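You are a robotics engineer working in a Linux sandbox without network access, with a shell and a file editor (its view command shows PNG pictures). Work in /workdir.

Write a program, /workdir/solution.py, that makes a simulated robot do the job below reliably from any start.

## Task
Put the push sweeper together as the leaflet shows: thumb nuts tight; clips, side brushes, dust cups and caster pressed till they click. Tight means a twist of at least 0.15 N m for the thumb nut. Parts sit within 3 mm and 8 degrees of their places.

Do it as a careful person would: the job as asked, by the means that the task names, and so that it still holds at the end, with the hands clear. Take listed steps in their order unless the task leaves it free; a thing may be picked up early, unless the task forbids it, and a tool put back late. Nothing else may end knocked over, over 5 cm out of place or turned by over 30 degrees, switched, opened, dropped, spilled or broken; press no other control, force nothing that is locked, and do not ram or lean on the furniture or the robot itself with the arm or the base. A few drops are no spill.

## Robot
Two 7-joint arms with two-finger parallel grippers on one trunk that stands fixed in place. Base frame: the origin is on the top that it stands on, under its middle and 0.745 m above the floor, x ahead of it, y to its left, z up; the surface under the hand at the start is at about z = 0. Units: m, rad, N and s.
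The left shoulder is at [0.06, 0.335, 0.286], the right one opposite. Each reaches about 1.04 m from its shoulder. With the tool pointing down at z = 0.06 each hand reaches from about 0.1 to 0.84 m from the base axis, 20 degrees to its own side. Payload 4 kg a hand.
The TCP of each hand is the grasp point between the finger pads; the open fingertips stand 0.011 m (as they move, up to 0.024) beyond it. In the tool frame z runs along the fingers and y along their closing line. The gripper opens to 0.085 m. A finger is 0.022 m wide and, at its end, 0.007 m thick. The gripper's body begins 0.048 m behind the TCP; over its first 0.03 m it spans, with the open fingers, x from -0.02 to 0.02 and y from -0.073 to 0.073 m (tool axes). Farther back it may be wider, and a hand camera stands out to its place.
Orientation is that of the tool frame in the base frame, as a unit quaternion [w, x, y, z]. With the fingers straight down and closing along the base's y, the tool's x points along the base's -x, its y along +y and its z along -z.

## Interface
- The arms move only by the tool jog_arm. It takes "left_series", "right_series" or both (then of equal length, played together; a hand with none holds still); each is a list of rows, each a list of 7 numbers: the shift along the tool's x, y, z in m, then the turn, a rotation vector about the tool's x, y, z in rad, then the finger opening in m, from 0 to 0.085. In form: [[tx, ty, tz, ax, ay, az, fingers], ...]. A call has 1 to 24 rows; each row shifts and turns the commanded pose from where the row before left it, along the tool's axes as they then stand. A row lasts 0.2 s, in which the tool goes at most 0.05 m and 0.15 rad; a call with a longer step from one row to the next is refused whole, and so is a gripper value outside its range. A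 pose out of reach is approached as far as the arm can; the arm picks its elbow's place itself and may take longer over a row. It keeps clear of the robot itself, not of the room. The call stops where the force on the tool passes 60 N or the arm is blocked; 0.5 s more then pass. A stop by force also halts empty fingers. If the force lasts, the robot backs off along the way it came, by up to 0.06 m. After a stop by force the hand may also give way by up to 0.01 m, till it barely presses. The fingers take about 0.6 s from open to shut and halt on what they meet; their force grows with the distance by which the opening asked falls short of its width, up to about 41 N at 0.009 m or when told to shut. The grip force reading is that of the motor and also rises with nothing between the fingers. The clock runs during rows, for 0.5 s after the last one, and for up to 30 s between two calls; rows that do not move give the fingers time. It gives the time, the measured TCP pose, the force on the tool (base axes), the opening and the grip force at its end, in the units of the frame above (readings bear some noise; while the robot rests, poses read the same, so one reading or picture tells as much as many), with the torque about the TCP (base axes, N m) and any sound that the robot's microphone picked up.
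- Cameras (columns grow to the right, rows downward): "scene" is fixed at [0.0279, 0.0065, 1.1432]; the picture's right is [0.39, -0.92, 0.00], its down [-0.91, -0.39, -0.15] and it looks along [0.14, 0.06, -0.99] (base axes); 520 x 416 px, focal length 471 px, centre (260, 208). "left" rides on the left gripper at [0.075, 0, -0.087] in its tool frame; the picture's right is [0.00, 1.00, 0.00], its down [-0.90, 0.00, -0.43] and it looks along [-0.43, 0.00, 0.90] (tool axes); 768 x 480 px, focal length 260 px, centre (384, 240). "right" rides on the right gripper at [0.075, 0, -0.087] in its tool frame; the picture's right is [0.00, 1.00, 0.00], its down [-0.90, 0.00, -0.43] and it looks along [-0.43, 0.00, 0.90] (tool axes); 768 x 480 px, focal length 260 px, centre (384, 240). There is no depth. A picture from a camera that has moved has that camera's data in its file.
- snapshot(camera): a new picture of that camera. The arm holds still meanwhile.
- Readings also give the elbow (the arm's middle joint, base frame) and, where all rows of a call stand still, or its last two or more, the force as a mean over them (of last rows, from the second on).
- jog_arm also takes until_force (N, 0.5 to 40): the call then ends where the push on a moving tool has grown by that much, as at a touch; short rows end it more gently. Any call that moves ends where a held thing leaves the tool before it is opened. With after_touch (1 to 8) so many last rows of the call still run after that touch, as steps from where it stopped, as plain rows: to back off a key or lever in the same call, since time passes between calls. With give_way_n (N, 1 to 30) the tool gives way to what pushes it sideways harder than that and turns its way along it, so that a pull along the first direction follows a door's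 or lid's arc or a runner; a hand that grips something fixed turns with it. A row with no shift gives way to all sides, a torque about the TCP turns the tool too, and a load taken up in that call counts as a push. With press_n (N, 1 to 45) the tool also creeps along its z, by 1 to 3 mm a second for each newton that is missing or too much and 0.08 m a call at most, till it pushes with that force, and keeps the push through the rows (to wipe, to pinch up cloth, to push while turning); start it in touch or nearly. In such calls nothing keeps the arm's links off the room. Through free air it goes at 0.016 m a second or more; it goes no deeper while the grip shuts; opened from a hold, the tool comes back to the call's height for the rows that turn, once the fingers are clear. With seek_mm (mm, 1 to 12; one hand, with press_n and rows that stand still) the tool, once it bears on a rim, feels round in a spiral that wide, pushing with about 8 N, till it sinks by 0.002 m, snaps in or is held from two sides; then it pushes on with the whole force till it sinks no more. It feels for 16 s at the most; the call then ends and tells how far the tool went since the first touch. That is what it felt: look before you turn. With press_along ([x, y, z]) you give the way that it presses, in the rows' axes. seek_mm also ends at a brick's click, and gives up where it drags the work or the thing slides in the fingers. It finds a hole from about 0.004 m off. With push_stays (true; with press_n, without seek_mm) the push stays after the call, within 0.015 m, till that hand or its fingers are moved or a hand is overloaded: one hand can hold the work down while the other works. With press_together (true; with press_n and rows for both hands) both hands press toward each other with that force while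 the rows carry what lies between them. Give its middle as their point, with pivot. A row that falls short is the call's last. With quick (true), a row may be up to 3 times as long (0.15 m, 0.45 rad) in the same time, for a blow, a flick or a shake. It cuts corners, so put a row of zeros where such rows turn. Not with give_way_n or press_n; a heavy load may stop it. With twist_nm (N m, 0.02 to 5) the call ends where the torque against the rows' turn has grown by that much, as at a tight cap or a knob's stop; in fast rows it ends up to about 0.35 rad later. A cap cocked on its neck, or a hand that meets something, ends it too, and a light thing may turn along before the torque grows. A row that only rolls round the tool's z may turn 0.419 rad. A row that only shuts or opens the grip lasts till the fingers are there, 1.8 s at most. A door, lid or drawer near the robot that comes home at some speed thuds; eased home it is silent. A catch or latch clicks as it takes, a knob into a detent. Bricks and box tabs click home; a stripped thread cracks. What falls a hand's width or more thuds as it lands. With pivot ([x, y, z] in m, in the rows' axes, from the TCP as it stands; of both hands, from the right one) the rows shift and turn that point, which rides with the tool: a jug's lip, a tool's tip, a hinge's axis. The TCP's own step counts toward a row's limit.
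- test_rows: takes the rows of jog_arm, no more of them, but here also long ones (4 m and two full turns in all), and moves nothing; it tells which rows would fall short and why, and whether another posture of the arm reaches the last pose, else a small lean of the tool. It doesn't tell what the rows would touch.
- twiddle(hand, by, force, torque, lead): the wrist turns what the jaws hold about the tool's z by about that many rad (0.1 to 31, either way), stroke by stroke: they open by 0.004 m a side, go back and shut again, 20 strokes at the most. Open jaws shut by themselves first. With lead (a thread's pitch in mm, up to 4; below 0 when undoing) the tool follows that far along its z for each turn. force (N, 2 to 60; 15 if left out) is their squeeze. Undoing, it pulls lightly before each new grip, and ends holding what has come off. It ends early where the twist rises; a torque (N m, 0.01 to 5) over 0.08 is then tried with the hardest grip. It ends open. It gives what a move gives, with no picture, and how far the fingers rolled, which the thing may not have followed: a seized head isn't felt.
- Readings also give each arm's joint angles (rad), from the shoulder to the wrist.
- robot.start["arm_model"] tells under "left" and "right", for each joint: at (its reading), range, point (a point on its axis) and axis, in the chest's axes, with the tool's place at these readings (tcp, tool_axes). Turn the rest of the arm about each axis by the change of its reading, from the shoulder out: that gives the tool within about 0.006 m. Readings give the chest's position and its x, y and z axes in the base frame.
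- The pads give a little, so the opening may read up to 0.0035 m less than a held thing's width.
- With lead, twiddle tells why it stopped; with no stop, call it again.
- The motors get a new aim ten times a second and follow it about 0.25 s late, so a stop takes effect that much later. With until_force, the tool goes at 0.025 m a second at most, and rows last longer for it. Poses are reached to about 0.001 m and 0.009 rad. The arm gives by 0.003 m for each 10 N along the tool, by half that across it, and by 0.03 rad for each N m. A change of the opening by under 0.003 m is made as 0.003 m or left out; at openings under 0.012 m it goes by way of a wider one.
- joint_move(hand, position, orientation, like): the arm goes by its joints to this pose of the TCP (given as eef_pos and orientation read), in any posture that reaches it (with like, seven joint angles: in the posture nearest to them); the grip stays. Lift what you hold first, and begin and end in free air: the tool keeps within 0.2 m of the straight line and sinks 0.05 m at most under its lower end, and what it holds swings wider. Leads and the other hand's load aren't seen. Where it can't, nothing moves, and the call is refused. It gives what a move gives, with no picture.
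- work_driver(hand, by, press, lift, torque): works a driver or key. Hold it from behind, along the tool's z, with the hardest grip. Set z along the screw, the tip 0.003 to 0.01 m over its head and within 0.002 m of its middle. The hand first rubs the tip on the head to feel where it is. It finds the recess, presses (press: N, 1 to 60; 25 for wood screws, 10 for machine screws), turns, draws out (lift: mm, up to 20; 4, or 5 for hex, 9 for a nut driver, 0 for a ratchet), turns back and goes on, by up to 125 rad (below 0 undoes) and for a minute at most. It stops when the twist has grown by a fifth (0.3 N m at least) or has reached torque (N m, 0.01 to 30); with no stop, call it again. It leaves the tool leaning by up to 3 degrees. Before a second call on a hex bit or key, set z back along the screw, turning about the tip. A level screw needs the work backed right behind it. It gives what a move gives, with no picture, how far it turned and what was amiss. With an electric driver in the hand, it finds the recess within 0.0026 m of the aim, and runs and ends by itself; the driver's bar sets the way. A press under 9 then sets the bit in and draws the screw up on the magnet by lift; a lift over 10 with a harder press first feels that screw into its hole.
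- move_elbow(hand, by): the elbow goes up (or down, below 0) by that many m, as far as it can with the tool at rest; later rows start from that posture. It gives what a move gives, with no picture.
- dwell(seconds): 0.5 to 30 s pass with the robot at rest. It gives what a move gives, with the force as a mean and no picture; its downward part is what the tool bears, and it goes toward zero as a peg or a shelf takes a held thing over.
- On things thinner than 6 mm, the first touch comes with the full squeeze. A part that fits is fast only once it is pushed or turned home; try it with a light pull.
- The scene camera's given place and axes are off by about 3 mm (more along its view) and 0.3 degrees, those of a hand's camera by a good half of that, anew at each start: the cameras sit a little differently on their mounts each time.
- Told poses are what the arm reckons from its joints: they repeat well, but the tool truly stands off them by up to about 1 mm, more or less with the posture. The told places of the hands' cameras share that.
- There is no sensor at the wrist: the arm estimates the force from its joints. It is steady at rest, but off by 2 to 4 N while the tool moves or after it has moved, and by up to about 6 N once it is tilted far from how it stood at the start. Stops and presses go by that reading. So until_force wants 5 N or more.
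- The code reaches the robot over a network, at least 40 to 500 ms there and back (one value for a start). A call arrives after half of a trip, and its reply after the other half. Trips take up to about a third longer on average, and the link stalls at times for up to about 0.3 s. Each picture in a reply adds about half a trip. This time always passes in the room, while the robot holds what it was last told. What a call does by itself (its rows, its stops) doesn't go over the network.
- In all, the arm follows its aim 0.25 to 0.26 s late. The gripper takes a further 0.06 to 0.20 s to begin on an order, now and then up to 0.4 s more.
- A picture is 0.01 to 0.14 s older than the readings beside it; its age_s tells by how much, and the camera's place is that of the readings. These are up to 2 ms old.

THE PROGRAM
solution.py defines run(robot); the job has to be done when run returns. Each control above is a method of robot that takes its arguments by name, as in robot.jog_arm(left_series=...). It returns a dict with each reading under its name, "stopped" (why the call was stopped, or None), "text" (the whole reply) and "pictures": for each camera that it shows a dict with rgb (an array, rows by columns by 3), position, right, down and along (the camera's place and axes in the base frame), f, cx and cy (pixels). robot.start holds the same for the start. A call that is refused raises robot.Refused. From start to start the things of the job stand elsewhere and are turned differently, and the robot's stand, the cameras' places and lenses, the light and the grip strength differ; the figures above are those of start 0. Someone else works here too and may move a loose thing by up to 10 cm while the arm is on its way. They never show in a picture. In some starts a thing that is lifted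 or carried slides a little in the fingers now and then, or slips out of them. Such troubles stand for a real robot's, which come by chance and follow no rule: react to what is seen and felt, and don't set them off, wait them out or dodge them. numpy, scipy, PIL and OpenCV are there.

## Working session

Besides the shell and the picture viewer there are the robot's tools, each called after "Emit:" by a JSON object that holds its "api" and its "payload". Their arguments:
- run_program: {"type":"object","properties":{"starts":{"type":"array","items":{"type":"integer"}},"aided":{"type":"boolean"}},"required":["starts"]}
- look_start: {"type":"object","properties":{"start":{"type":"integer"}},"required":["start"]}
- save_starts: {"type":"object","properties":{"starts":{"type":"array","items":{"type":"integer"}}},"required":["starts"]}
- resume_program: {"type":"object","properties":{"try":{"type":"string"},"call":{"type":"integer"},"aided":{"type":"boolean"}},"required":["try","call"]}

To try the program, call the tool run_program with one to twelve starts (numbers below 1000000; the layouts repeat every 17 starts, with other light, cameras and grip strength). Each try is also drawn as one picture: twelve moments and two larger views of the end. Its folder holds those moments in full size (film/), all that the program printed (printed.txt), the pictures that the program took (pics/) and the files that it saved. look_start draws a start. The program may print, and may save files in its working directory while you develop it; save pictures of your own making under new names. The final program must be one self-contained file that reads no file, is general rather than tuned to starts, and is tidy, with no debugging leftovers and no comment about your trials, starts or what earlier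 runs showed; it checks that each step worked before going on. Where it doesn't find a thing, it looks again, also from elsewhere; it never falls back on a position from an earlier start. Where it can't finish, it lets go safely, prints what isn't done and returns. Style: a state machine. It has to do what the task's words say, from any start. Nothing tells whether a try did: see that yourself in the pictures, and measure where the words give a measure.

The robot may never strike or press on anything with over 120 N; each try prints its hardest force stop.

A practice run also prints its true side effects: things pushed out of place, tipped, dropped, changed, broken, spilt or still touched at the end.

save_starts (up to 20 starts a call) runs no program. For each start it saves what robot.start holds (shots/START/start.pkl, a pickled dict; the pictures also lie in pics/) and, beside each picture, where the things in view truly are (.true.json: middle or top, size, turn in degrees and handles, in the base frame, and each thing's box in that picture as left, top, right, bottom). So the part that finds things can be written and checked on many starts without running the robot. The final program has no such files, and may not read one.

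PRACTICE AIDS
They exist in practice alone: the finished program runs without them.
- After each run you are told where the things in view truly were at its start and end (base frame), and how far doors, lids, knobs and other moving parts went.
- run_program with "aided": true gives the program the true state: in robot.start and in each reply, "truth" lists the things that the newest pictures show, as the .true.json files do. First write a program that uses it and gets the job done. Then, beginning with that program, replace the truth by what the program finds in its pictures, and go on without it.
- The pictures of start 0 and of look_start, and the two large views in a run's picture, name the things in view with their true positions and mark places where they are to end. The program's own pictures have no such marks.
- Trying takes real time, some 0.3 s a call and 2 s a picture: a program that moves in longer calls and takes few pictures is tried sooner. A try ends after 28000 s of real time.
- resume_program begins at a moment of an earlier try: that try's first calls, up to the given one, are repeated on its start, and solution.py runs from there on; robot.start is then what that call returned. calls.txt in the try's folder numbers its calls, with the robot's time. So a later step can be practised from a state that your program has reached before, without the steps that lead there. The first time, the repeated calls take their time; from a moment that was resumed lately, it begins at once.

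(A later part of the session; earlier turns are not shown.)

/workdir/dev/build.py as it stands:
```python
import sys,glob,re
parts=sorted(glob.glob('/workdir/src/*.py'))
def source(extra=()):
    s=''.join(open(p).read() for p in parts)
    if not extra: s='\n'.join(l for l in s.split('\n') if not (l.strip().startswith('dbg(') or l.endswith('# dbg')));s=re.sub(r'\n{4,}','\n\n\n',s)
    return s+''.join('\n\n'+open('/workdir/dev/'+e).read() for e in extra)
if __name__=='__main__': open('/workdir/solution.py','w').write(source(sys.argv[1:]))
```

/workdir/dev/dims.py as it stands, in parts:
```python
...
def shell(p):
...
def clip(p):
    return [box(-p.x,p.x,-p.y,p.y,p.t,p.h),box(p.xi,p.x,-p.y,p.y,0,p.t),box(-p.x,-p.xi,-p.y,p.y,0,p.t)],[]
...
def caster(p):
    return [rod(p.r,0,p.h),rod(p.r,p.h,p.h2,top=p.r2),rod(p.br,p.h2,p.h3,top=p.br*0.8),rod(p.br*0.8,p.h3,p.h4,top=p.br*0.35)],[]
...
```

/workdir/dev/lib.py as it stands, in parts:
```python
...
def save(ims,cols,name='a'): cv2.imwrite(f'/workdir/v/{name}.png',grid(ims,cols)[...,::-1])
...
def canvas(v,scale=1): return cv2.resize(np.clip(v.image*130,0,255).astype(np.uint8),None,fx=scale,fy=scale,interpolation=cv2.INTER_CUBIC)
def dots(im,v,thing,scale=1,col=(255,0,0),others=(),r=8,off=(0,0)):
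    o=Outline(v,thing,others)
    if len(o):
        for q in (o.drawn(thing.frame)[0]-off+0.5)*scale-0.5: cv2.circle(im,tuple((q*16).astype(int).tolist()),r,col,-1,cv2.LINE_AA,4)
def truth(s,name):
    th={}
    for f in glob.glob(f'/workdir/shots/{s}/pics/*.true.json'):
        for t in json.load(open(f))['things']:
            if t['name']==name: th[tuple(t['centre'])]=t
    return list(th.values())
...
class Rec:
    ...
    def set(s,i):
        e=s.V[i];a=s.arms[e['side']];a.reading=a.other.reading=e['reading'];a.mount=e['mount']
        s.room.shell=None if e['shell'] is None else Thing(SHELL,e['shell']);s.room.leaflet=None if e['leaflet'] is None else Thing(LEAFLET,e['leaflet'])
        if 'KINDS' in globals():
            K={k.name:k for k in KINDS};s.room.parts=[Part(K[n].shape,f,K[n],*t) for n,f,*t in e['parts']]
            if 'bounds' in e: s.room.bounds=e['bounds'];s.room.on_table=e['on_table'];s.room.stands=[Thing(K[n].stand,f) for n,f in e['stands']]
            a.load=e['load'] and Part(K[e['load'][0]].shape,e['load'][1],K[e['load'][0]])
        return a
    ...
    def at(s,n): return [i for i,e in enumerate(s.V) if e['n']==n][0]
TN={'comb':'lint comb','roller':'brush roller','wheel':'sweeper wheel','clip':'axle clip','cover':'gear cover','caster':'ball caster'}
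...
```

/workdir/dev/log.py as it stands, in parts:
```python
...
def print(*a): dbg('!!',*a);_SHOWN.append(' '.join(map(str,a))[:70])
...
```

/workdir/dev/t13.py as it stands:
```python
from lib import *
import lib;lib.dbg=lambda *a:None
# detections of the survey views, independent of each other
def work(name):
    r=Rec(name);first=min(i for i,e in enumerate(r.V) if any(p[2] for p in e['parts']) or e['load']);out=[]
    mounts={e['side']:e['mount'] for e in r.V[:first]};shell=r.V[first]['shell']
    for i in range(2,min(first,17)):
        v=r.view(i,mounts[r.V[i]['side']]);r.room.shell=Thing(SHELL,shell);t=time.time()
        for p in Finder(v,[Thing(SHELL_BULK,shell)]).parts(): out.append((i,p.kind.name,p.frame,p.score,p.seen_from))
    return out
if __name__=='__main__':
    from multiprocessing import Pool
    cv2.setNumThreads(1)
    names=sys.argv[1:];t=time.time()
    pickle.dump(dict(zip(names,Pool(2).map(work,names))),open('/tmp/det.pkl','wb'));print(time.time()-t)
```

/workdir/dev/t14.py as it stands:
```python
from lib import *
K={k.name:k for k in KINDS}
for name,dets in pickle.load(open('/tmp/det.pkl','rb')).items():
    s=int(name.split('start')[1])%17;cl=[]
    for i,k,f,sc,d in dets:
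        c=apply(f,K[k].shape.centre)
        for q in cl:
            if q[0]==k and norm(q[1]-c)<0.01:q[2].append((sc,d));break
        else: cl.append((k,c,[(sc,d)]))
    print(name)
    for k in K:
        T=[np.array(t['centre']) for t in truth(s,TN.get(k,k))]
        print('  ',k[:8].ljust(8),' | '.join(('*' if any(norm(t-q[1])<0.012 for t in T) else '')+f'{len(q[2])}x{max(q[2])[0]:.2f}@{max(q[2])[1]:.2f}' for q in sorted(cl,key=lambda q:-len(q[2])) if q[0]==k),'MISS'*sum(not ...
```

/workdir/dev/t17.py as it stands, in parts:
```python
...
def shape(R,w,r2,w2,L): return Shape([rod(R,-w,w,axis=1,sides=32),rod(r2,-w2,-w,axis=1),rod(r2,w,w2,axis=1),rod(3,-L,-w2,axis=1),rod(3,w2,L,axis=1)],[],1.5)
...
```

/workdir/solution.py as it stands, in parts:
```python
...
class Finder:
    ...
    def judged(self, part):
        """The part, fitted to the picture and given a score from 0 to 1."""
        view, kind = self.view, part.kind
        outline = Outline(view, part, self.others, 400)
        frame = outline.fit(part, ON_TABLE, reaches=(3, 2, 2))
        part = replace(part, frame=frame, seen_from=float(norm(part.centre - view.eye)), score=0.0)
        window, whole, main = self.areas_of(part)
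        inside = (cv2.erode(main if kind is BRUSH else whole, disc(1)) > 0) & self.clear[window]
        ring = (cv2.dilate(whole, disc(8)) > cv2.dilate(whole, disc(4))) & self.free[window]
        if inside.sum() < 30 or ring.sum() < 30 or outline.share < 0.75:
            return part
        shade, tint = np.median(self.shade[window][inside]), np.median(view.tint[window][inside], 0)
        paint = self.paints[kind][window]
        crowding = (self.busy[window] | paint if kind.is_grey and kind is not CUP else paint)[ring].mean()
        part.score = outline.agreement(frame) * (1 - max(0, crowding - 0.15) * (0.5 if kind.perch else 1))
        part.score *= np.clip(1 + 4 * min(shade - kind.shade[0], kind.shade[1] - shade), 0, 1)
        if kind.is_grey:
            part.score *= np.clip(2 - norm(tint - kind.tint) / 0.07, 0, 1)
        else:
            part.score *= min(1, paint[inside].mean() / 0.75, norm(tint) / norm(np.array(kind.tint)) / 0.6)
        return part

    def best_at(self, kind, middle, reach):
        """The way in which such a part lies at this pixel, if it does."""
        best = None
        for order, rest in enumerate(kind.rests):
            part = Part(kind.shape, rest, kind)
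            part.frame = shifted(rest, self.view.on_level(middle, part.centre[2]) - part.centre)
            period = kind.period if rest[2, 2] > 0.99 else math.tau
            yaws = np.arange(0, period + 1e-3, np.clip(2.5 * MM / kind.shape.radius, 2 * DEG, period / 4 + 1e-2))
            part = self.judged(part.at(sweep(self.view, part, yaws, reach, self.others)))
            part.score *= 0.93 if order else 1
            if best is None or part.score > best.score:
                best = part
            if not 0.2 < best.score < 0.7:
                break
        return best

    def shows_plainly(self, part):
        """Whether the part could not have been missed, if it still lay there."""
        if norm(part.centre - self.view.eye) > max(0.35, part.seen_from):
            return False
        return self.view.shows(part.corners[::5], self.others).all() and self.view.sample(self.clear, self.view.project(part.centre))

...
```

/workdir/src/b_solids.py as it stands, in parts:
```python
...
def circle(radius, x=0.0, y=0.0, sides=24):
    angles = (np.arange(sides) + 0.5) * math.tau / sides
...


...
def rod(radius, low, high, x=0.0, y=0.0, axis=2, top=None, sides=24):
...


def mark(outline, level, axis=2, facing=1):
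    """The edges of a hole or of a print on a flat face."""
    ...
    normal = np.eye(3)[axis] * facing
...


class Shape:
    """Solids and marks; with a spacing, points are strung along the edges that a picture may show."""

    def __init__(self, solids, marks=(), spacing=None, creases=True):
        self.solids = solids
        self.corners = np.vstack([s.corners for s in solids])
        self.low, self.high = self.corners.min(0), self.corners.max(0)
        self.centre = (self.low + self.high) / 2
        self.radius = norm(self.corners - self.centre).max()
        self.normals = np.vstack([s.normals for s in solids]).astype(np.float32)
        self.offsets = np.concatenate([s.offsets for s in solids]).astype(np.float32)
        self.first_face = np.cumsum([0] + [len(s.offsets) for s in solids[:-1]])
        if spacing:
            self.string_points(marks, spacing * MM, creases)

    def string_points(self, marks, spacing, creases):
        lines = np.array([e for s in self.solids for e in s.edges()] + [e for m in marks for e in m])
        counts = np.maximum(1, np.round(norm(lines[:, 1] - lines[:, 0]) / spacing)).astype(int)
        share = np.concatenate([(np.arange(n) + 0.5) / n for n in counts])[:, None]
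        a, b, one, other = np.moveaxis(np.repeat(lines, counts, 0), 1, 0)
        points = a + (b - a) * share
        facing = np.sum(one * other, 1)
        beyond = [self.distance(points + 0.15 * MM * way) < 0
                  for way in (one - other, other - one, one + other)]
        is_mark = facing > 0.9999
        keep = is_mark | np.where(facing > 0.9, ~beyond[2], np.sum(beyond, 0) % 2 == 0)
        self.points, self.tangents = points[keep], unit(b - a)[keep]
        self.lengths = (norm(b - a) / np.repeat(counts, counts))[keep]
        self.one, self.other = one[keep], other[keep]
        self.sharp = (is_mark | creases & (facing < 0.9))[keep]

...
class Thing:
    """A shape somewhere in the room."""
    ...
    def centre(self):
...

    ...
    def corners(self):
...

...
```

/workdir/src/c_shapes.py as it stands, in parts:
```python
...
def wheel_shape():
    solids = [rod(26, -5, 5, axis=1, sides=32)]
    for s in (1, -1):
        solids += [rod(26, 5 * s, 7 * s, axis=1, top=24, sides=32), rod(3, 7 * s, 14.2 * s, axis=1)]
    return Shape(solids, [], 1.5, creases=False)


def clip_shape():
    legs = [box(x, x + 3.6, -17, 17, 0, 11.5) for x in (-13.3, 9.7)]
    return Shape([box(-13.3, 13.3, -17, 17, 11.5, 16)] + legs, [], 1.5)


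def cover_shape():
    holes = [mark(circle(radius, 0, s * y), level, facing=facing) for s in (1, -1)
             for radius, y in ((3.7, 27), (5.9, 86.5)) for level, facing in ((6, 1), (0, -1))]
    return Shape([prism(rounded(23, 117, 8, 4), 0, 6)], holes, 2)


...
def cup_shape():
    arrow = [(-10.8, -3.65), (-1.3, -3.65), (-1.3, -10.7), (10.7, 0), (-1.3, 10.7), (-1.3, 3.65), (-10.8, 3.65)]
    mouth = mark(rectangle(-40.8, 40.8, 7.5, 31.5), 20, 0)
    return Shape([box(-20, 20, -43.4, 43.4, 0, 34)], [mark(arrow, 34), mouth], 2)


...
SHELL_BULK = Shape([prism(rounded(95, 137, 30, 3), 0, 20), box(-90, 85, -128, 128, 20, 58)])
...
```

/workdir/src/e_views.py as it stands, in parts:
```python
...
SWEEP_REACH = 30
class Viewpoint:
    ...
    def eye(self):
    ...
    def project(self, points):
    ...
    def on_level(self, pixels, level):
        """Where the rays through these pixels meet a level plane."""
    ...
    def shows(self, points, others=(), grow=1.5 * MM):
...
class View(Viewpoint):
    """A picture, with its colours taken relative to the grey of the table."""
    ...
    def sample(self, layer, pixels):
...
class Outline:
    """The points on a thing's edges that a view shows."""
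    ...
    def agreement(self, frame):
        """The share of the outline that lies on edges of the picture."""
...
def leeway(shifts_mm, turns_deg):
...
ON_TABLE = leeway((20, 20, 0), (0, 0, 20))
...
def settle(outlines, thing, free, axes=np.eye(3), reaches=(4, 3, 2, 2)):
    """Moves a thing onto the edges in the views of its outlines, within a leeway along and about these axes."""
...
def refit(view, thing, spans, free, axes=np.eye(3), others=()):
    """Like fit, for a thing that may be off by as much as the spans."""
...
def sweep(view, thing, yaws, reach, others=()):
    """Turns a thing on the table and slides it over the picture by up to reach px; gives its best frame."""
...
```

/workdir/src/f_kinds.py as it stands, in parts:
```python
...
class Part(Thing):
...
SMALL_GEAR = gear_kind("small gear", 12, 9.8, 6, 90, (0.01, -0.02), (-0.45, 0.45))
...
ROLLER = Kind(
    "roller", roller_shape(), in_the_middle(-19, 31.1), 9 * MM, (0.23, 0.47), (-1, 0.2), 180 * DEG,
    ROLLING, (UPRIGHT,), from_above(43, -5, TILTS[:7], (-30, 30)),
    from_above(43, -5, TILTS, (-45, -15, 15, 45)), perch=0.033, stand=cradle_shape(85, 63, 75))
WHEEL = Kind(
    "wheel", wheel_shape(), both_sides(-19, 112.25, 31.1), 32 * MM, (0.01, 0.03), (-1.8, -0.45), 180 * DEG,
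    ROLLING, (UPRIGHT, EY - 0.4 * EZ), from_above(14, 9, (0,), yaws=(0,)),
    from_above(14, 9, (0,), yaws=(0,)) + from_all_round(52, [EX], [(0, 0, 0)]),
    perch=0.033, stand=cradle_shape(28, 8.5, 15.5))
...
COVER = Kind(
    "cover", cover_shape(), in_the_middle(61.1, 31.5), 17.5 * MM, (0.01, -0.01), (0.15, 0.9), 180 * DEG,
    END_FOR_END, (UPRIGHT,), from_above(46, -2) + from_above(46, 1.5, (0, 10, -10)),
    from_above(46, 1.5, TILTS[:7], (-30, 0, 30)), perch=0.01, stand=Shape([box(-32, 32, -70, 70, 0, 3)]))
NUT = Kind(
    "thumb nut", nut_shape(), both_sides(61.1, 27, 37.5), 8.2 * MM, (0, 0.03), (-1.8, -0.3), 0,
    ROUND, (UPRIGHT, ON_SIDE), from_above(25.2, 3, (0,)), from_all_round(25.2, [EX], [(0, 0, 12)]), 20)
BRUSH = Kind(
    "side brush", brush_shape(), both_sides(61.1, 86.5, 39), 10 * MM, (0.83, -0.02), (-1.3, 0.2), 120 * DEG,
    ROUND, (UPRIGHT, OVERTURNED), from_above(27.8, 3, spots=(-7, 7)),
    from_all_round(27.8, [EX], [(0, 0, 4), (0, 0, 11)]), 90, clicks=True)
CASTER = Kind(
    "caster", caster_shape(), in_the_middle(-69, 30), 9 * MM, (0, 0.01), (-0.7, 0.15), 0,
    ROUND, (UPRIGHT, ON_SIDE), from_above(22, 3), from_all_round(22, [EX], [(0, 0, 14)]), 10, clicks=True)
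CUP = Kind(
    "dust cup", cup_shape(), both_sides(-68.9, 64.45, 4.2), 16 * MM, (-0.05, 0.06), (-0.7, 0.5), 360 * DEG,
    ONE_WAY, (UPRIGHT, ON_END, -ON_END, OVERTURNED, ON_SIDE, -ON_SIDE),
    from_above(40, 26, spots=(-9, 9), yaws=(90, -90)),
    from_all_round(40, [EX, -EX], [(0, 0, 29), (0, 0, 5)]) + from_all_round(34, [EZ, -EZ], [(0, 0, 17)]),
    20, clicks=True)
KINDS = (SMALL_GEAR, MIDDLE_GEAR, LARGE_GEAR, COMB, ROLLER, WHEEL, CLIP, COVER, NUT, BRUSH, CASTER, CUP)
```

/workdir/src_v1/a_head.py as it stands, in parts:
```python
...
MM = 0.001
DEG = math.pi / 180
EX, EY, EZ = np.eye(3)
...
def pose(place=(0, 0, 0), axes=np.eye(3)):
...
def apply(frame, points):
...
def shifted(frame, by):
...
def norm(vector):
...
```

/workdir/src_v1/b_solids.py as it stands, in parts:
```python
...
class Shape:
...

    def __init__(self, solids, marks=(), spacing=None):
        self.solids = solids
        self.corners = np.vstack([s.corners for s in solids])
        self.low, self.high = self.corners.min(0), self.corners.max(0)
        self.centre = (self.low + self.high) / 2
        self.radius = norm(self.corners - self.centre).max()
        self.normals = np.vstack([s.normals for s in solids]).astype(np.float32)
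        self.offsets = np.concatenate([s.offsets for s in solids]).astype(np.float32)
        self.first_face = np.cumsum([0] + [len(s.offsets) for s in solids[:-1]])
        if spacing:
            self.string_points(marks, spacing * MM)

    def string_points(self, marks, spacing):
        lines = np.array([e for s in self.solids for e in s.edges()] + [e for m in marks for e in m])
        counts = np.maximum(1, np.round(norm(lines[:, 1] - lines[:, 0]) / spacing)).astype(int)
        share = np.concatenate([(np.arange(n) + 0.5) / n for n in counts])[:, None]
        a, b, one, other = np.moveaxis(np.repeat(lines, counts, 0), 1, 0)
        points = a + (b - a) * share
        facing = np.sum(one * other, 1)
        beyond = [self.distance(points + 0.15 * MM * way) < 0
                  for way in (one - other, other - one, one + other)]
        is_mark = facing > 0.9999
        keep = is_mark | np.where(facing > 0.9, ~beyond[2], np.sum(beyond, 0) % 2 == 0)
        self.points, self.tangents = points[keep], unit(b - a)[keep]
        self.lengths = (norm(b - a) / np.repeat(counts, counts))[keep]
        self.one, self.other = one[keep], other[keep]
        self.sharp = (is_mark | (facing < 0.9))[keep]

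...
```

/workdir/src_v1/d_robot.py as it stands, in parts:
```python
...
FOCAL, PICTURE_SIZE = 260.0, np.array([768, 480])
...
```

```bash
cd /workdir && cat > src/g_finder.py <<'EOF'


# ---------------------------------------------------------------- finding the parts

def disc(radius):
    return cv2.getStructuringElement(cv2.MORPH_ELLIPSE, (2 * radius + 1,) * 2)


def silhouette(view, thing, solids=slice(None)):
    """The pixels that a thing covers."""
    mask = np.zeros(PICTURE_SIZE[::-1], np.uint8)
    for solid in thing.shape.solids[solids]:
        pixels = np.clip(np.round(view.project(apply(thing.frame, solid.corners))), -9999, 9999)
        cv2.fillConvexPoly(mask, cv2.convexHull(np.int32(pixels)), 1)
    return mask


def paint_of(view, kind, shade):
    """The pixels that have about the colour of such a part."""
    colourful = norm(view.tint) > 0.19
    if not kind.is_grey:
        hue = np.arctan2(view.tint[..., 1], view.tint[..., 0])
        return colourful & (np.abs(hue - math.atan2(*kind.tint[::-1])) < 16 * DEG)
    return ~colourful & (shade > kind.shade[0]) & (shade < kind.shade[1])


class Finder:
    """Picks the parts that lie on the table out of one view: blobs of their colour give guesses, their edges decide."""

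    def __init__(self, view, others):
        self.view, self.others = view, others
        pixels = np.mgrid[2:PICTURE_SIZE[1]:4, 2:PICTURE_SIZE[0]:4].reshape(2, -1)[::-1].T
        ground = view.on_level(pixels, 0.005)
        near = norm(ground - view.eye) < min(0.75, 2.4 * view.eye[2])
        clear = (view.shows(ground, others, 3 * MM) & near).reshape(PICTURE_SIZE[::-1] // 4)
        self.clear = cv2.resize(np.uint8(clear), tuple(PICTURE_SIZE), interpolation=cv2.INTER_NEAREST) > 0
        self.free = self.clear.copy()
        bright = cv2.GaussianBlur(view.image.mean(2), (0, 0), 0.7)
        coarse = np.uint8(np.clip(bright[2::4, 2::4] * 110, 1, 255))
        coarse[~clear] = (np.indices(clear.shape).sum(0) % 2 * 255)[~clear]
        table = cv2.medianBlur(coarse, 2 * int(0.02 * view.focal / view.eye[2]) + 1)
        self.shade = np.log((bright + 0.02) * 110 / np.clip(cv2.resize(table, tuple(PICTURE_SIZE)), 10, 128))
        detail = cv2.GaussianBlur(self.shade, (0, 0), 0.8) - cv2.GaussianBlur(self.shade, (0, 0), 2.5)
        self.busy = np.abs(detail) > 0.035 + 0.5 * view.grain
        self.paints = {kind: paint_of(view, kind, self.shade) for kind in KINDS}
        grey, soft = norm(view.tint) <= 0.19, cv2.GaussianBlur(view.tint, (0, 0), 1.5)
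        self.paints[CUP] = grey & (soft[..., 1] - soft[..., 0] > 0.06)
        self.paints[SMALL_GEAR] = self.paints[CASTER] = grey & (
            cv2.morphologyEx(np.uint8(self.busy), cv2.MORPH_CLOSE, disc(3)) > 0)

    def guesses(self, kind):
        """The middle of each blob that has about the size of such a part, and how far from it to search (px)."""
        paint = cv2.morphologyEx(np.uint8(self.paints[kind] & self.free), cv2.MORPH_OPEN, disc(1))
        _, _, stats, middles = cv2.connectedComponentsWithStats(paint)
        size = np.sort(np.ptp(kind.shape.solids[0].corners if kind is BRUSH else kind.shape.corners, axis=0))
        found = []
        for area, middle in zip(stats[1:, cv2.CC_STAT_AREA], middles[1:]):
            place = self.view.on_level(middle, 0.015)
            scale = self.view.focal / ((place - self.view.eye) @ self.view.frame[:3, 2])
            if 0.3 * size[0] * size[2] < area / scale ** 2 < 3.5 * size[1] * size[2]:
                found.append((area / scale ** 2, middle, int(np.clip(0.3 * size[2] * scale, 6, SWEEP_REACH))))
        return [guess[1:] for guess in sorted(found, key=lambda guess: -guess[0])[:10]]

    def judged(self, part):
        """The part, fitted to the picture and given a score from 0 to 1."""
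        view, kind = self.view, part.kind
        outline = Outline(view, part, self.others, 400)
        frame = settle([outline], part, ON_TABLE, reaches=(3, 2, 2))
        if part.shape.radius > 0.048 and len(outline) >= 8 and abs(frame[2, 1]) < 0.3:
            slid = [frame @ pose(EY * by) for by in np.arange(-0.4, 0.4, 0.0125) * part.shape.radius]
            part = part.at(max(slid, key=outline.agreement))
            outline = Outline(view, part, self.others, 400)
            frame = settle([outline], part, ON_TABLE, reaches=(3, 2, 2))
        part = replace(part, frame=frame, seen_from=float(norm(part.centre - view.eye)), score=0.0, sightings=())
        whole = silhouette(view, part)
        inside = (cv2.erode(silhouette(view, part, slice(1)) if kind is BRUSH else whole, disc(1)) > 0) & self.clear
        ring = (cv2.dilate(whole, disc(8)) > cv2.dilate(whole, disc(4))) & self.free
        if inside.sum() < 30 or ring.sum() < 30 or outline.share < 0.7:
            return part
        shade, tint, paint = np.median(self.shade[inside]), np.median(view.tint[inside], 0), self.paints[kind]
        crowding = (self.busy[ring] | paint[ring] if kind.is_grey and kind is not CUP else paint[ring]).mean()
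        part.score = outline.agreement(frame) * (1 - max(0, crowding - 0.15) * (0.5 if kind.perch else 1))
        part.score *= np.clip(1 + 4 * min(shade - kind.shade[0], kind.shade[1] - shade), 0, 1)
        if kind.is_grey:
            part.score *= np.clip(2 - norm(tint - kind.tint) / 0.07, 0, 1)
        else:
            part.score *= min(1, paint[inside].mean() / 0.75, norm(tint) / norm(np.array(kind.tint)) / 0.6)
        if kind in (ROLLER, WHEEL) and part.is_upright:
            red, blue = view.tint[ring].T
            part.score *= 1 if (np.mean((red > 0.05) & (blue < -0.1)) > 0.08) == bool(part.stand) else 0.75
        return part

    def best_at(self, kind, middle, reach):
        """The way in which such a part lies at this pixel, if it does."""
        best, perches = None, [pose((0, 0, kind.perch))] if kind.perch else []
        for order, rest in enumerate(perches + kind.rests):
            part = Part(kind.shape, rest, kind)
            part.frame = shifted(rest, self.view.on_level(middle, part.centre[2]) - part.centre)
            period = kind.period if abs(rest[2, 2]) > 0.99 else math.tau
            yaws = np.arange(0, period + 1e-3, np.clip(2.5 * MM / kind.shape.radius, 2 * DEG, period / 4 + 1e-2))
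            part = self.judged(part.at(sweep(self.view, part, yaws, reach, self.others)))
            part.score *= 0.96 if order and kind is not CASTER else 1
            if best is None or part.score > best.score:
                best = part
            if best.score > 0.85 and order >= len(perches) or best.score < 0.12 and kind.is_grey and not perches:
                break
        return best

    def shows_plainly(self, part):
        """Whether the part could not have been missed, if it still lay there."""
        if norm(part.centre - self.view.eye) > max(0.35, part.seen_from):
            return False
        return (self.view.shows(part.corners[::5], self.others).all()
                and self.view.sample(self.clear, self.view.project(part.centre)))

    def parts(self, known=()):
        """All the parts that the view shows; those that are known are also tried where they lay."""
        known = [part for part in known if part.score and self.view.shows(part.centre[None], self.others)[0]]
        found, candidates = [], []

        def accept(least):
            for part in sorted(candidates, key=lambda p: -p.score):
                whole = silhouette(self.view, part)
                if part.score > least and self.free[(whole > 0) & self.clear].mean() > 0.5:
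                    found.append(part)
                    self.free[cv2.dilate(whole, disc(3)) > 0] = False

        for kinds in ([k for k in KINDS if not k.is_grey], (COVER, CUP), (WHEEL,), (NUT, SMALL_GEAR, CASTER)):
            candidates += [self.judged(part) for part in known if part.kind in kinds]
            candidates += [self.best_at(kind, *guess) for kind in kinds for guess in self.guesses(kind)]
            accept(0.6 if kinds[0].is_grey else 0.45)
        accept(0.4)
        return found
EOF
cat > /tmp/p.py <<'EOF'
s=open('/workdir/dev/lib.py').read()
s=s.replace("s.room.parts=[Part(K[n].shape,f,K[n],*t) for n,f,*t in e['parts']]","s.room.parts=[Part(K[n].shape,f,K[n],*t) for n,f,*t in e['parts']]")
open('/workdir/dev/lib.py','w').write(s)
EOF
cd dev && cp /tmp/det.pkl /tmp/det_old.pkl; sed -i 's/Arm: Arm/arm: Arm/' ../src/i_plan.py; python t13.py 013_start1 013_start2 013_start4 013_start5 013_start7 012_start0 012_start3 010_start15 010_start6 2>&1 | tail -5; python t14.py
```

```text
    return self._map_async(func, iterable, mapstar, chunksize).get()
           ~~~~~~~~~~~~~~~~~~~~~~~~~~~~~~~~~~~~~~~~~~~~~~~~~~~~~~~^^
    raise self._value
ValueError: min() iterable argument is empty
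013_start1
   small ge *4x0.78@0.42 | 3x0.84@0.42 
   middle g *3x0.84@0.42 MISS
   large ge *3x0.82@0.40 | *2x0.78@0.41 
   comb     *1x0.67@0.42 | *1x0.64@0.21 
   roller   *2x0.71@0.37 
   wheel    *4x0.77@0.32 | *2x0.72@0.34 | 1x0.37@0.59 | 1x0.56@0.52 | 1x0.55@0.49 
   clip     *6x0.96@0.30 | *2x0.90@0.38 
   cover    *1x0.79@0.51 | 1x0.57@0.55 
   thumb nu 6x0.89@0.36 | 3x0.86@0.31 | 1x0.53@0.56 | 1x0.61@0.34 
   side bru 5x0.93@0.34 | 4x0.90@0.41 | 2x0.49@0.37 MISS
   caster   3x0.41@0.35 | 3x0.66@0.33 | 2x0.35@0.39 | 2x0.39@0.36 | 1x0.65@0.53 | 1x0.39@0.31 | 1x0.44@0.50 | 1x0.37@0.38 
   dust cup *7x0.85@0.34 | *5x0.87@0.36 
013_start2
   small ge *6x0.87@0.43 | *4x0.82@0.39 | 1x0.57@0.36 
   middle g *3x0.86@0.46 | *1x0.85@0.37 
   large ge *5x0.81@0.36 | 3x0.86@0.33 
   comb     *1x0.74@0.37 
   roller    MISS
   wheel    *4x0.70@0.30 | *4x0.75@0.33 | 3x0.58@0.55 | *1x0.43@0.22 
   clip     *8x0.98@0.33 | *2x0.91@0.40 | 1x0.67@0.60 
   cover    1x0.37@0.30 MISS
   thumb nu 7x0.86@0.32 | 1x0.40@0.52 | *1x0.76@0.43 | 1x0.56@0.56 | 1x0.40@0.41 | 1x0.39@0.44 
   side bru 5x0.94@0.33 | *3x0.89@0.42 
   caster   2x0.42@0.44 | 1x0.55@0.51 | 1x0.38@0.42 | 1x0.64@0.43 | 1x0.48@0.38 | 1x0.62@0.32 | 1x0.56@0.35 | 1x0.36@0.58 | 1x0.47@0.34 
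   dust cup 7x0.93@0.44 | *1x0.91@0.34 
013_start4
   small ge *6x0.84@0.31 | *3x0.84@0.47 
   middle g *3x0.84@0.32 | *3x0.85@0.34 
   large ge *2x0.85@0.43 | 2x0.72@0.51 
   comb     *3x0.83@0.38 
   roller   1x0.53@0.39 MISS
   wheel    *2x0.60@0.40 | *1x0.52@0.25 
   clip     *4x0.94@0.35 | *1x0.89@0.32 
   cover    *3x0.94@0.26 | 2x0.65@0.34 | 1x0.48@0.42 
   thumb nu *5x0.82@0.33 | 1x0.51@0.46 
   side bru 6x0.95@0.33 MISS
   caster   3x0.79@0.39 | 2x0.39@0.33 | 2x0.43@0.52 
   dust cup *4x0.88@0.30 | 1x0.83@0.48 | 1x0.44@0.46 
013_start5
   small ge *8x0.82@0.35 | *2x0.71@0.50 
   middle g *3x0.79@0.35 | *3x0.84@0.39 
   large ge *3x0.81@0.41 | *1x0.79@0.37 
   comb     *1x0.75@0.42 
   roller   *3x0.71@0.34 
   wheel    *2x0.73@0.31 | 2x0.51@0.51 | 1x0.44@0.46 | 1x0.44@0.55 | 1x0.44@0.54 | *1x0.77@0.31 | *1x0.39@0.23 
   clip     6x0.92@0.40 | *4x0.82@0.47 | 1x0.46@0.42 | 1x0.35@0.21 
   cover    1x0.72@0.31 | 1x0.45@0.55 MISS
   thumb nu 8x0.81@0.31 | *1x0.77@0.50 | 1x0.63@0.48 | 1x0.39@0.36 
   side bru 5x0.90@0.35 | 2x0.90@0.40 MISS
   caster   2x0.57@0.35 | 1x0.57@0.53 | 1x0.73@0.34 | 1x0.40@0.46 | 1x0.41@0.35 | 1x0.38@0.45 
   dust cup 2x0.86@0.42 | *2x0.92@0.34 | 1x0.42@0.63 | 1x0.35@0.55 
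013_start7
   small ge 8x0.82@0.32 | *8x0.85@0.33 
   middle g *4x0.86@0.33 | *3x0.84@0.45 
   large ge *5x0.83@0.42 | *3x0.80@0.48 
   comb     *1x0.82@0.37 
   roller   *1x0.71@0.38 
   wheel    *2x0.53@0.45 | *2x0.60@0.38 | *2x0.64@0.37 | 1x0.38@0.37 | 1x0.35@0.31 | 1x0.40@0.39 
   clip     *3x0.94@0.37 | *3x0.91@0.39 
   cover    *1x0.82@0.31 
   thumb nu 8x0.81@0.45 | *4x0.99@0.31 | 1x0.53@0.32 | 1x0.49@0.40 | 1x0.37@0.60 
   side bru *5x0.93@0.32 | 2x0.91@0.47 
   caster   4x0.74@0.31 | 1x0.44@0.45 | 1x0.42@0.46 | 1x0.39@0.40 | 1x0.38@0.33 
   dust cup 2x0.89@0.38 | *1x0.88@0.41 | 1x0.45@0.47 
012_start0
   small ge *7x0.85@0.32 | *7x0.85@0.39 | 1x0.48@0.61 
   middle g *5x0.84@0.43 | *1x0.85@0.30 
   large ge *2x0.86@0.35 | *2x0.86@0.31 
   comb     3x0.78@0.36 | *2x0.85@0.38 
   roller   *2x0.71@0.30 
   wheel    *3x0.78@0.32 | *3x0.74@0.32 
   clip     5x0.92@0.23 | *4x0.90@0.43 | 1x0.42@0.63 | 1x0.37@0.34 
   cover    *1x0.72@0.51 | 1x0.45@0.49 
   thumb nu 8x0.86@0.38 | *4x0.88@0.42 | 1x0.46@0.40 | 1x0.42@0.61 | 1x0.46@0.38 
   side bru 4x0.96@0.39 | 1x0.86@0.59 MISS
   caster   5x0.64@0.46 | 1x0.55@0.33 | 1x0.36@0.37 | 1x0.37@0.40 | 1x0.48@0.56 | 1x0.38@0.51 | 1x0.40@0.40 | 1x0.36@0.51 
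   dust cup 7x0.95@0.46 | *3x0.90@0.47 | 1x0.44@0.58 
012_start3
   small ge *6x0.82@0.50 | 3x0.83@0.36 | 1x0.43@0.32 | 1x0.40@0.47 
   middle g *7x0.86@0.34 | *2x0.81@0.51 
   large ge *8x0.86@0.32 | *6x0.84@0.36 
   comb     *1x0.75@0.33 
   roller   *1x0.67@0.37 
   wheel    *4x0.65@0.38 | *2x0.70@0.37 | 1x0.35@0.37 
   clip     *3x0.84@0.40 | *2x0.91@0.43 | 1x0.36@0.39 
   cover     MISS
   thumb nu 5x0.84@0.40 | *5x0.90@0.44 | 1x0.53@0.36 | 1x0.48@0.30 
   side bru 4x0.79@0.33 | 2x0.90@0.34 | *2x0.77@0.23 | 1x0.57@0.49 
   caster   2x0.56@0.18 | 1x0.37@0.54 | 1x0.41@0.46 | 1x0.38@0.49 | 1x0.36@0.51 | 1x0.40@0.31 | 1x0.41@0.31 | 1x0.38@0.39 | 1x0.37@0.61 
   dust cup *4x0.95@0.37 | 3x0.84@0.32 
```

```bash
cd /workdir/dev && cat > t14.py <<'EOF'
from lib import *
K={k.name:k for k in KINDS}
for name,dets in pickle.load(open('/tmp/det.pkl','rb')).items():
    s=int(name.split('start')[1])%17;cl=[]
    for i,k,f,sc,d in dets:
        c=apply(f,K[k].shape.centre)
        for q in cl:
            if q[0]==k and norm(q[1]-c)<0.012:q[2].append((sc,d));break
        else: cl.append((k,c,[(sc,d)]))
    out=[]
    for k in K:
        T=[np.array(t['centre']) for t in truth(s,TN.get(k,k))];Q=[q for q in cl if q[0]==k]
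        ev=lambda q:sum(max(a-0.4,0) for a,_ in q[2])
        sure=[q for q in Q if ev(q)>=0.38];miss=sum(not any(norm(t-q[1])<0.012 for q in Q) for t in T)
        if len(sure)!=len(K[k].places) or miss and k!='side brush' or any(0.2<ev(q)<0.38 for q in Q):
            out.append(k[:6]+' '+','.join(('*' if any(norm(t-q[1])<0.012 for t in T) else '')+f'{len(q[2])}x{max(q[2])[0]:.2f}' for q in sorted(Q,key=ev,reverse=True) if ev(q)>0.1)+' MISS'*miss)
    print(name,' | '.join(out))
EOF
python t13.py 013_start1 013_start2 013_start4 013_start5 013_start7 012_start0 012_start3 2>&1 | tail -5; python t14.py
```

```text
131.8819715976715
013_start1 middle *3x0.84 MISS | cover *4x0.84,2x0.69,1x0.67 | side b 6x0.93,4x0.90,2x0.72 MISS | caster 3x0.66,1x0.68,1x0.65
013_start2 roller  MISS | clip *8x0.98,*2x0.91,1x0.67 | cover *4x0.95,1x0.73 | thumb  7x0.86,*1x0.76,1x0.58 | caster 2x0.67,1x0.64
013_start4 roller *1x0.70 | wheel *2x0.75,1x0.70,*1x0.60 | thumb  *5x0.82,2x0.51 | side b 7x0.95 MISS
013_start5 comb *1x0.77 | cover *4x0.86,2x0.63 | thumb  7x0.81,*1x0.77,1x0.65 | caster 1x0.67,1x0.57
013_start7 roller *1x0.71 | cover *4x0.90,1x0.67 | caster 4x0.74,1x0.66
012_start0 thumb  8x0.86,*4x0.88,1x0.66
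012_start3 comb *1x0.75 | roller *1x0.68 | wheel *3x0.71,*2x0.73,1x0.69,1x0.60,1x0.55 | clip *3x0.84,*2x0.91,1x0.62 | cover *4x0.82,2x0.74 | side b 4x0.79,2x0.90,*2x0.78,1x0.56 | caster 1x0.66,1x0.54
```

```bash
cd /workdir/dev && cat > t18.py <<'EOF'
from lib import *
# crops of doubtful detections
K={k.name:k for k in KINDS};ims=[];lo=float(sys.argv[1])
for name,dets in pickle.load(open('/tmp/det.pkl','rb')).items():
    r=Rec(name);cs=[apply(f,K[k].shape.centre) for i,k,f,sc,d in dets];s=int(name.split('start')[1])%17
    for (i,k,f,sc,d),c in zip(dets,cs):
        n=sum(k2==k and norm(c-c2)<0.012 for (_,k2,*_),c2 in zip(dets,cs))
        if sc>lo and sc<0.8 and n<=2 and not any(norm(np.array(t['centre'])-c)<0.012 for t in truth(s,TN.get(k,k))):
            v=r.view(i);p=v.project(c).astype(int);R=90 if k=='cover' else 45;z=90/R
            im=cv2.resize(np.pad(canvas(v),((R,R),(R,R),(0,0)))[p[1]:p[1]+2*R,p[0]:p[0]+2*R],None,fx=z,fy=z,interpolation=cv2.INTER_CUBIC)
            dots(im,v,Thing(K[k].shape,f),z,(255,0,0),r=5,off=p-R);cv2.putText(im,f'{name[-6:]} {k[:6]} {sc:.2f}',(3,12),0,0.42,(255,255,0),1);ims.append(im)
print(len(ims));save(ims[:35],7)
EOF
python t18.py 0.55
```

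```text
35
```

View /workdir/v/a.png

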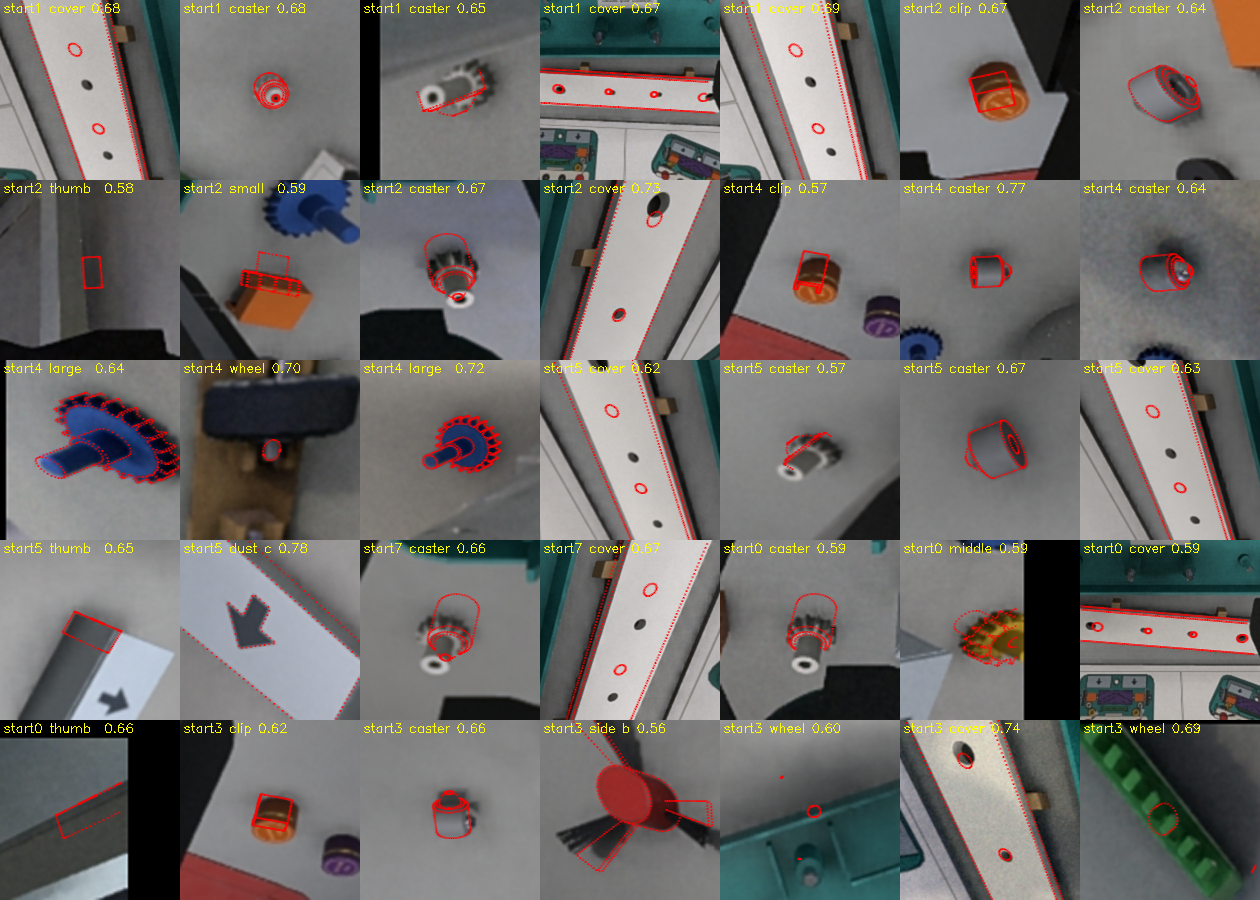

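```bash
cd /workdir && python - <<'EOF'
def sub(path,a,b,count=1):
    s=open(path).read();assert a in s,(path,a);open(path,'w').write(s.replace(a,b,count))
sub('src/b_solids.py',', spacing=None, creases=True):',', spacing=None):')
sub('src/b_solids.py','spacing * MM, creases)','spacing * MM)')
sub('src/b_solids.py','marks, spacing, creases):','marks, spacing):')
sub('src/b_solids.py','creases & (facing < 0.9)','(facing < 0.9)')
s=open('src/c_shapes.py').read();a=s.index('    solids = [rod(26, -5');b=s.index('def clip_shape')
s=s[:a]+'''    return Shape([rod(25.9, -6.6, 6.6, axis=1, sides=32)] + [rod(3, 6.6 * s, 14.2 * s, axis=1) for s in (1, -1)], [], 1.5)


'''+s[b:]
s=s.replace('0, 6)], holes, 2)','0, 6)], 3 * holes, 2)').replace('[mark(arrow, 34), mouth]','2 * [mark(arrow, 34)] + [mouth]')
open('src/c_shapes.py','w').write(s)
EOF
cd dev && cat > t19.py <<'EOF'
from lib import *
import lib;lib.dbg=lambda *a:None
ims=[];data=[]
for name,dets in pickle.load(open('/tmp/det.pkl','rb')).items():
    r=Rec(name);others=[apply(f,[0,0,0.01]) for i,k,f,sc,d in dets if k in('small gear','thumb nut') and sc>0.7]
    cs=[(sc,f) for i,k,f,sc,d in dets if k=='caster' and sc>0.5 and min(norm(apply(f,[0,0,0.012])-o) for o in others)>0.03]
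    if not cs: continue
    f=max(cs,key=lambda c:c[0])[1];c=apply(f,[0,0,0.012]);vs=[]
    for i,e in enumerate(r.V):
        if i>10 and norm(np.array(e['pos'])-c)<0.3:
            v=r.view(i)
            if v.shows(c[None]+np.array([[0,0,0],[.02,0,0],[-.02,0,0],[0,.02,0],[0,-.02,0]]),[Thing(SHELL_BULK,r.room.shell.frame)]).all(): vs.append(((c-v.eye)@v.frame[:3,2],v))
    vs=[v for _,v in sorted(vs,key=lambda x:x[0])][:6];data.append((f,vs))
    for v in vs[:4]:
        p=v.project(c).astype(int);R=30
        im=cv2.resize(np.pad(canvas(v),((R,R),(R,R),(0,0)))[p[1]:p[1]+2*R,p[0]:p[0]+2*R],None,fx=3,fy=3,interpolation=cv2.INTER_CUBIC);ims.append(im)
save(ims,7)
for f,vs in data:
    for v in vs: v.arm=None
pickle.dump([(f,[(v.image.astype(np.float16),v.frame,v.focal,v.middle,v.grain,v.light.astype(np.float16)) for v in vs]) for f,vs in data],open('/tmp/caster.pkl','wb'))
EOF
python t19.py
```

```text
(no output)
```

View /workdir/v/a.png

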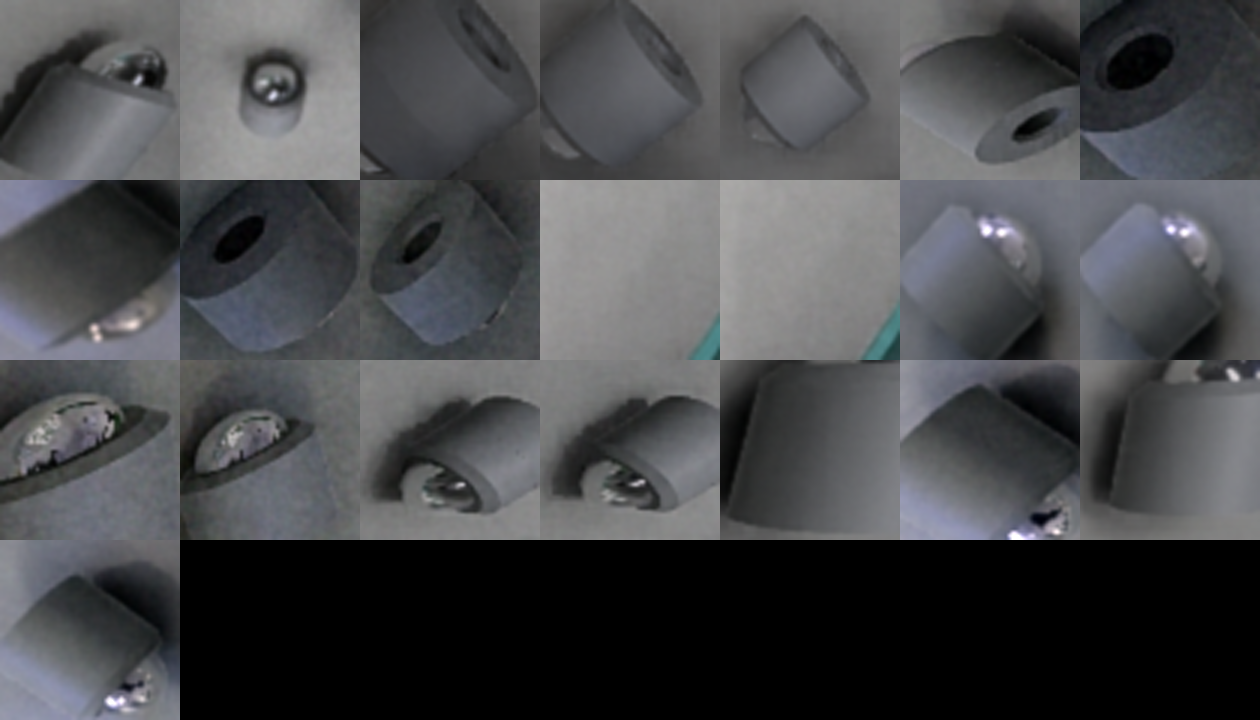

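```bash
cd /workdir/dev && cat > t20.py <<'EOF'
from lib import *
data=[]
for f,vs in pickle.load(open('/tmp/caster.pkl','rb')):
    V=[]
    for im,fr,fo,mid,gr,li in vs:
        v=View.__new__(View);v.image=im.astype(np.float32);v.frame=fr;v.focal=fo;v.middle=mid;v.grain=gr;v.light=li.astype(np.float32);v.blockers=[];V.append(v)
    if V: data.append((f,V))
def shape(R,H,ch,rin,rb,top,bore):
    zc=top-rb;z0=H+ch;a0=math.asin(np.clip((z0-zc)/rb,-.9,.9));A=np.linspace(a0,1.25,4)
    ball=[rod(rb*math.cos(a),zc+rb*math.sin(a),zc+rb*math.sin(b),top=rb*math.cos(b)) for a,b in zip(A,A[1:])]
    return Shape([rod(R,0,H),rod(R,H,z0,top=rin)]+ball,[mark(circle(bore),0,facing=-1)],1.5)
def score(p,ret=False):
    s=shape(*p);out=[];fs=[]
    for f,V in data:
        for v in V:
            g,a=refit(v,Thing(s,f),leeway((3,3,0),(0,0,6)),ON_TABLE);out.append(a);fs.append((v,g,a))
    out=np.array(out)
    return fs if ret else out[keep].mean()
p=[11,18,1.5,9,7.5,26,4.3];keep=np.array([a>0.3 for _,_,a in score(p,True)]);best=score(p);print(keep.sum(),best)
for it in range(2):
    for k in range(1,7):
        for d in (0.4,-0.4):
            while True:
                q=list(p);q[k]+=d
                if q[2]<0.3 or q[3]>10.8:break
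                s=score(q)
                if s<=best:break
                p,best=q,s
    print(np.round(p,1),best)
ims=[];s=shape(*p)
for (v,g,a),k in zip(score(p,True),keep):
    if k:
        c=v.project(apply(g,s.centre)).astype(int);R=int(0.022*260/((apply(g,s.centre)-v.eye)@v.frame[:3,2]));z=90/R
        im=cv2.resize(np.pad(canvas(v),((R,R),(R,R),(0,0)))[c[1]:c[1]+2*R,c[0]:c[0]+2*R],None,fx=z,fy=z,interpolation=cv2.INTER_CUBIC)
        dots(im,v,Thing(s,g),z,(255,0,0),r=8,off=c-R);cv2.putText(im,f'{a:.2f}',(3,14),0,0.5,(255,255,0),1);ims.append(im)
save(ims[:21],7)
EOF
python t20.py; grep -h -A6 '"ball caster"' ../shots/*/pics/*.true.json | tr -d ' \n' | cut -c1-400; python -c "
from lib import *
for s in range(17):
    for t in truth(s,'ball caster'): print(s,t['centre'],t.get('size'))" | head -4
```

```text
25 0.4938516320270489
[11.  18.8  1.5  9.8  8.3 25.6  4.7] 0.5094590639330135
[11.  18.8  1.5  9.8  8.3 25.6  4.7] 0.5094590639330135
{"time_s":0.0,"things":[{"name":"sweepershell","centre":[0.289,-0.072,0.023],"size":[0.274,0.19,0.046],"yaw":-90.0,"tilt":0,"foot_top_z":[0.0,0.047],"box":[137,0,428,119]},{"name":"middlegear","centre":[0.371,0.224,0.01],"size":[0.031,0.031,0.02],"yaw":149.0,"tilt":0,"foot_top_z":[0.0,0.02],"box":[545,90,577,121]},{"name":"largegear","centre":[0.062,0.217,0.019],"size":[0.043,0.043,0.038],"yaw":93
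12 [0.38, 0.123, 0.011] [0.023, 0.022, 0.027]
```

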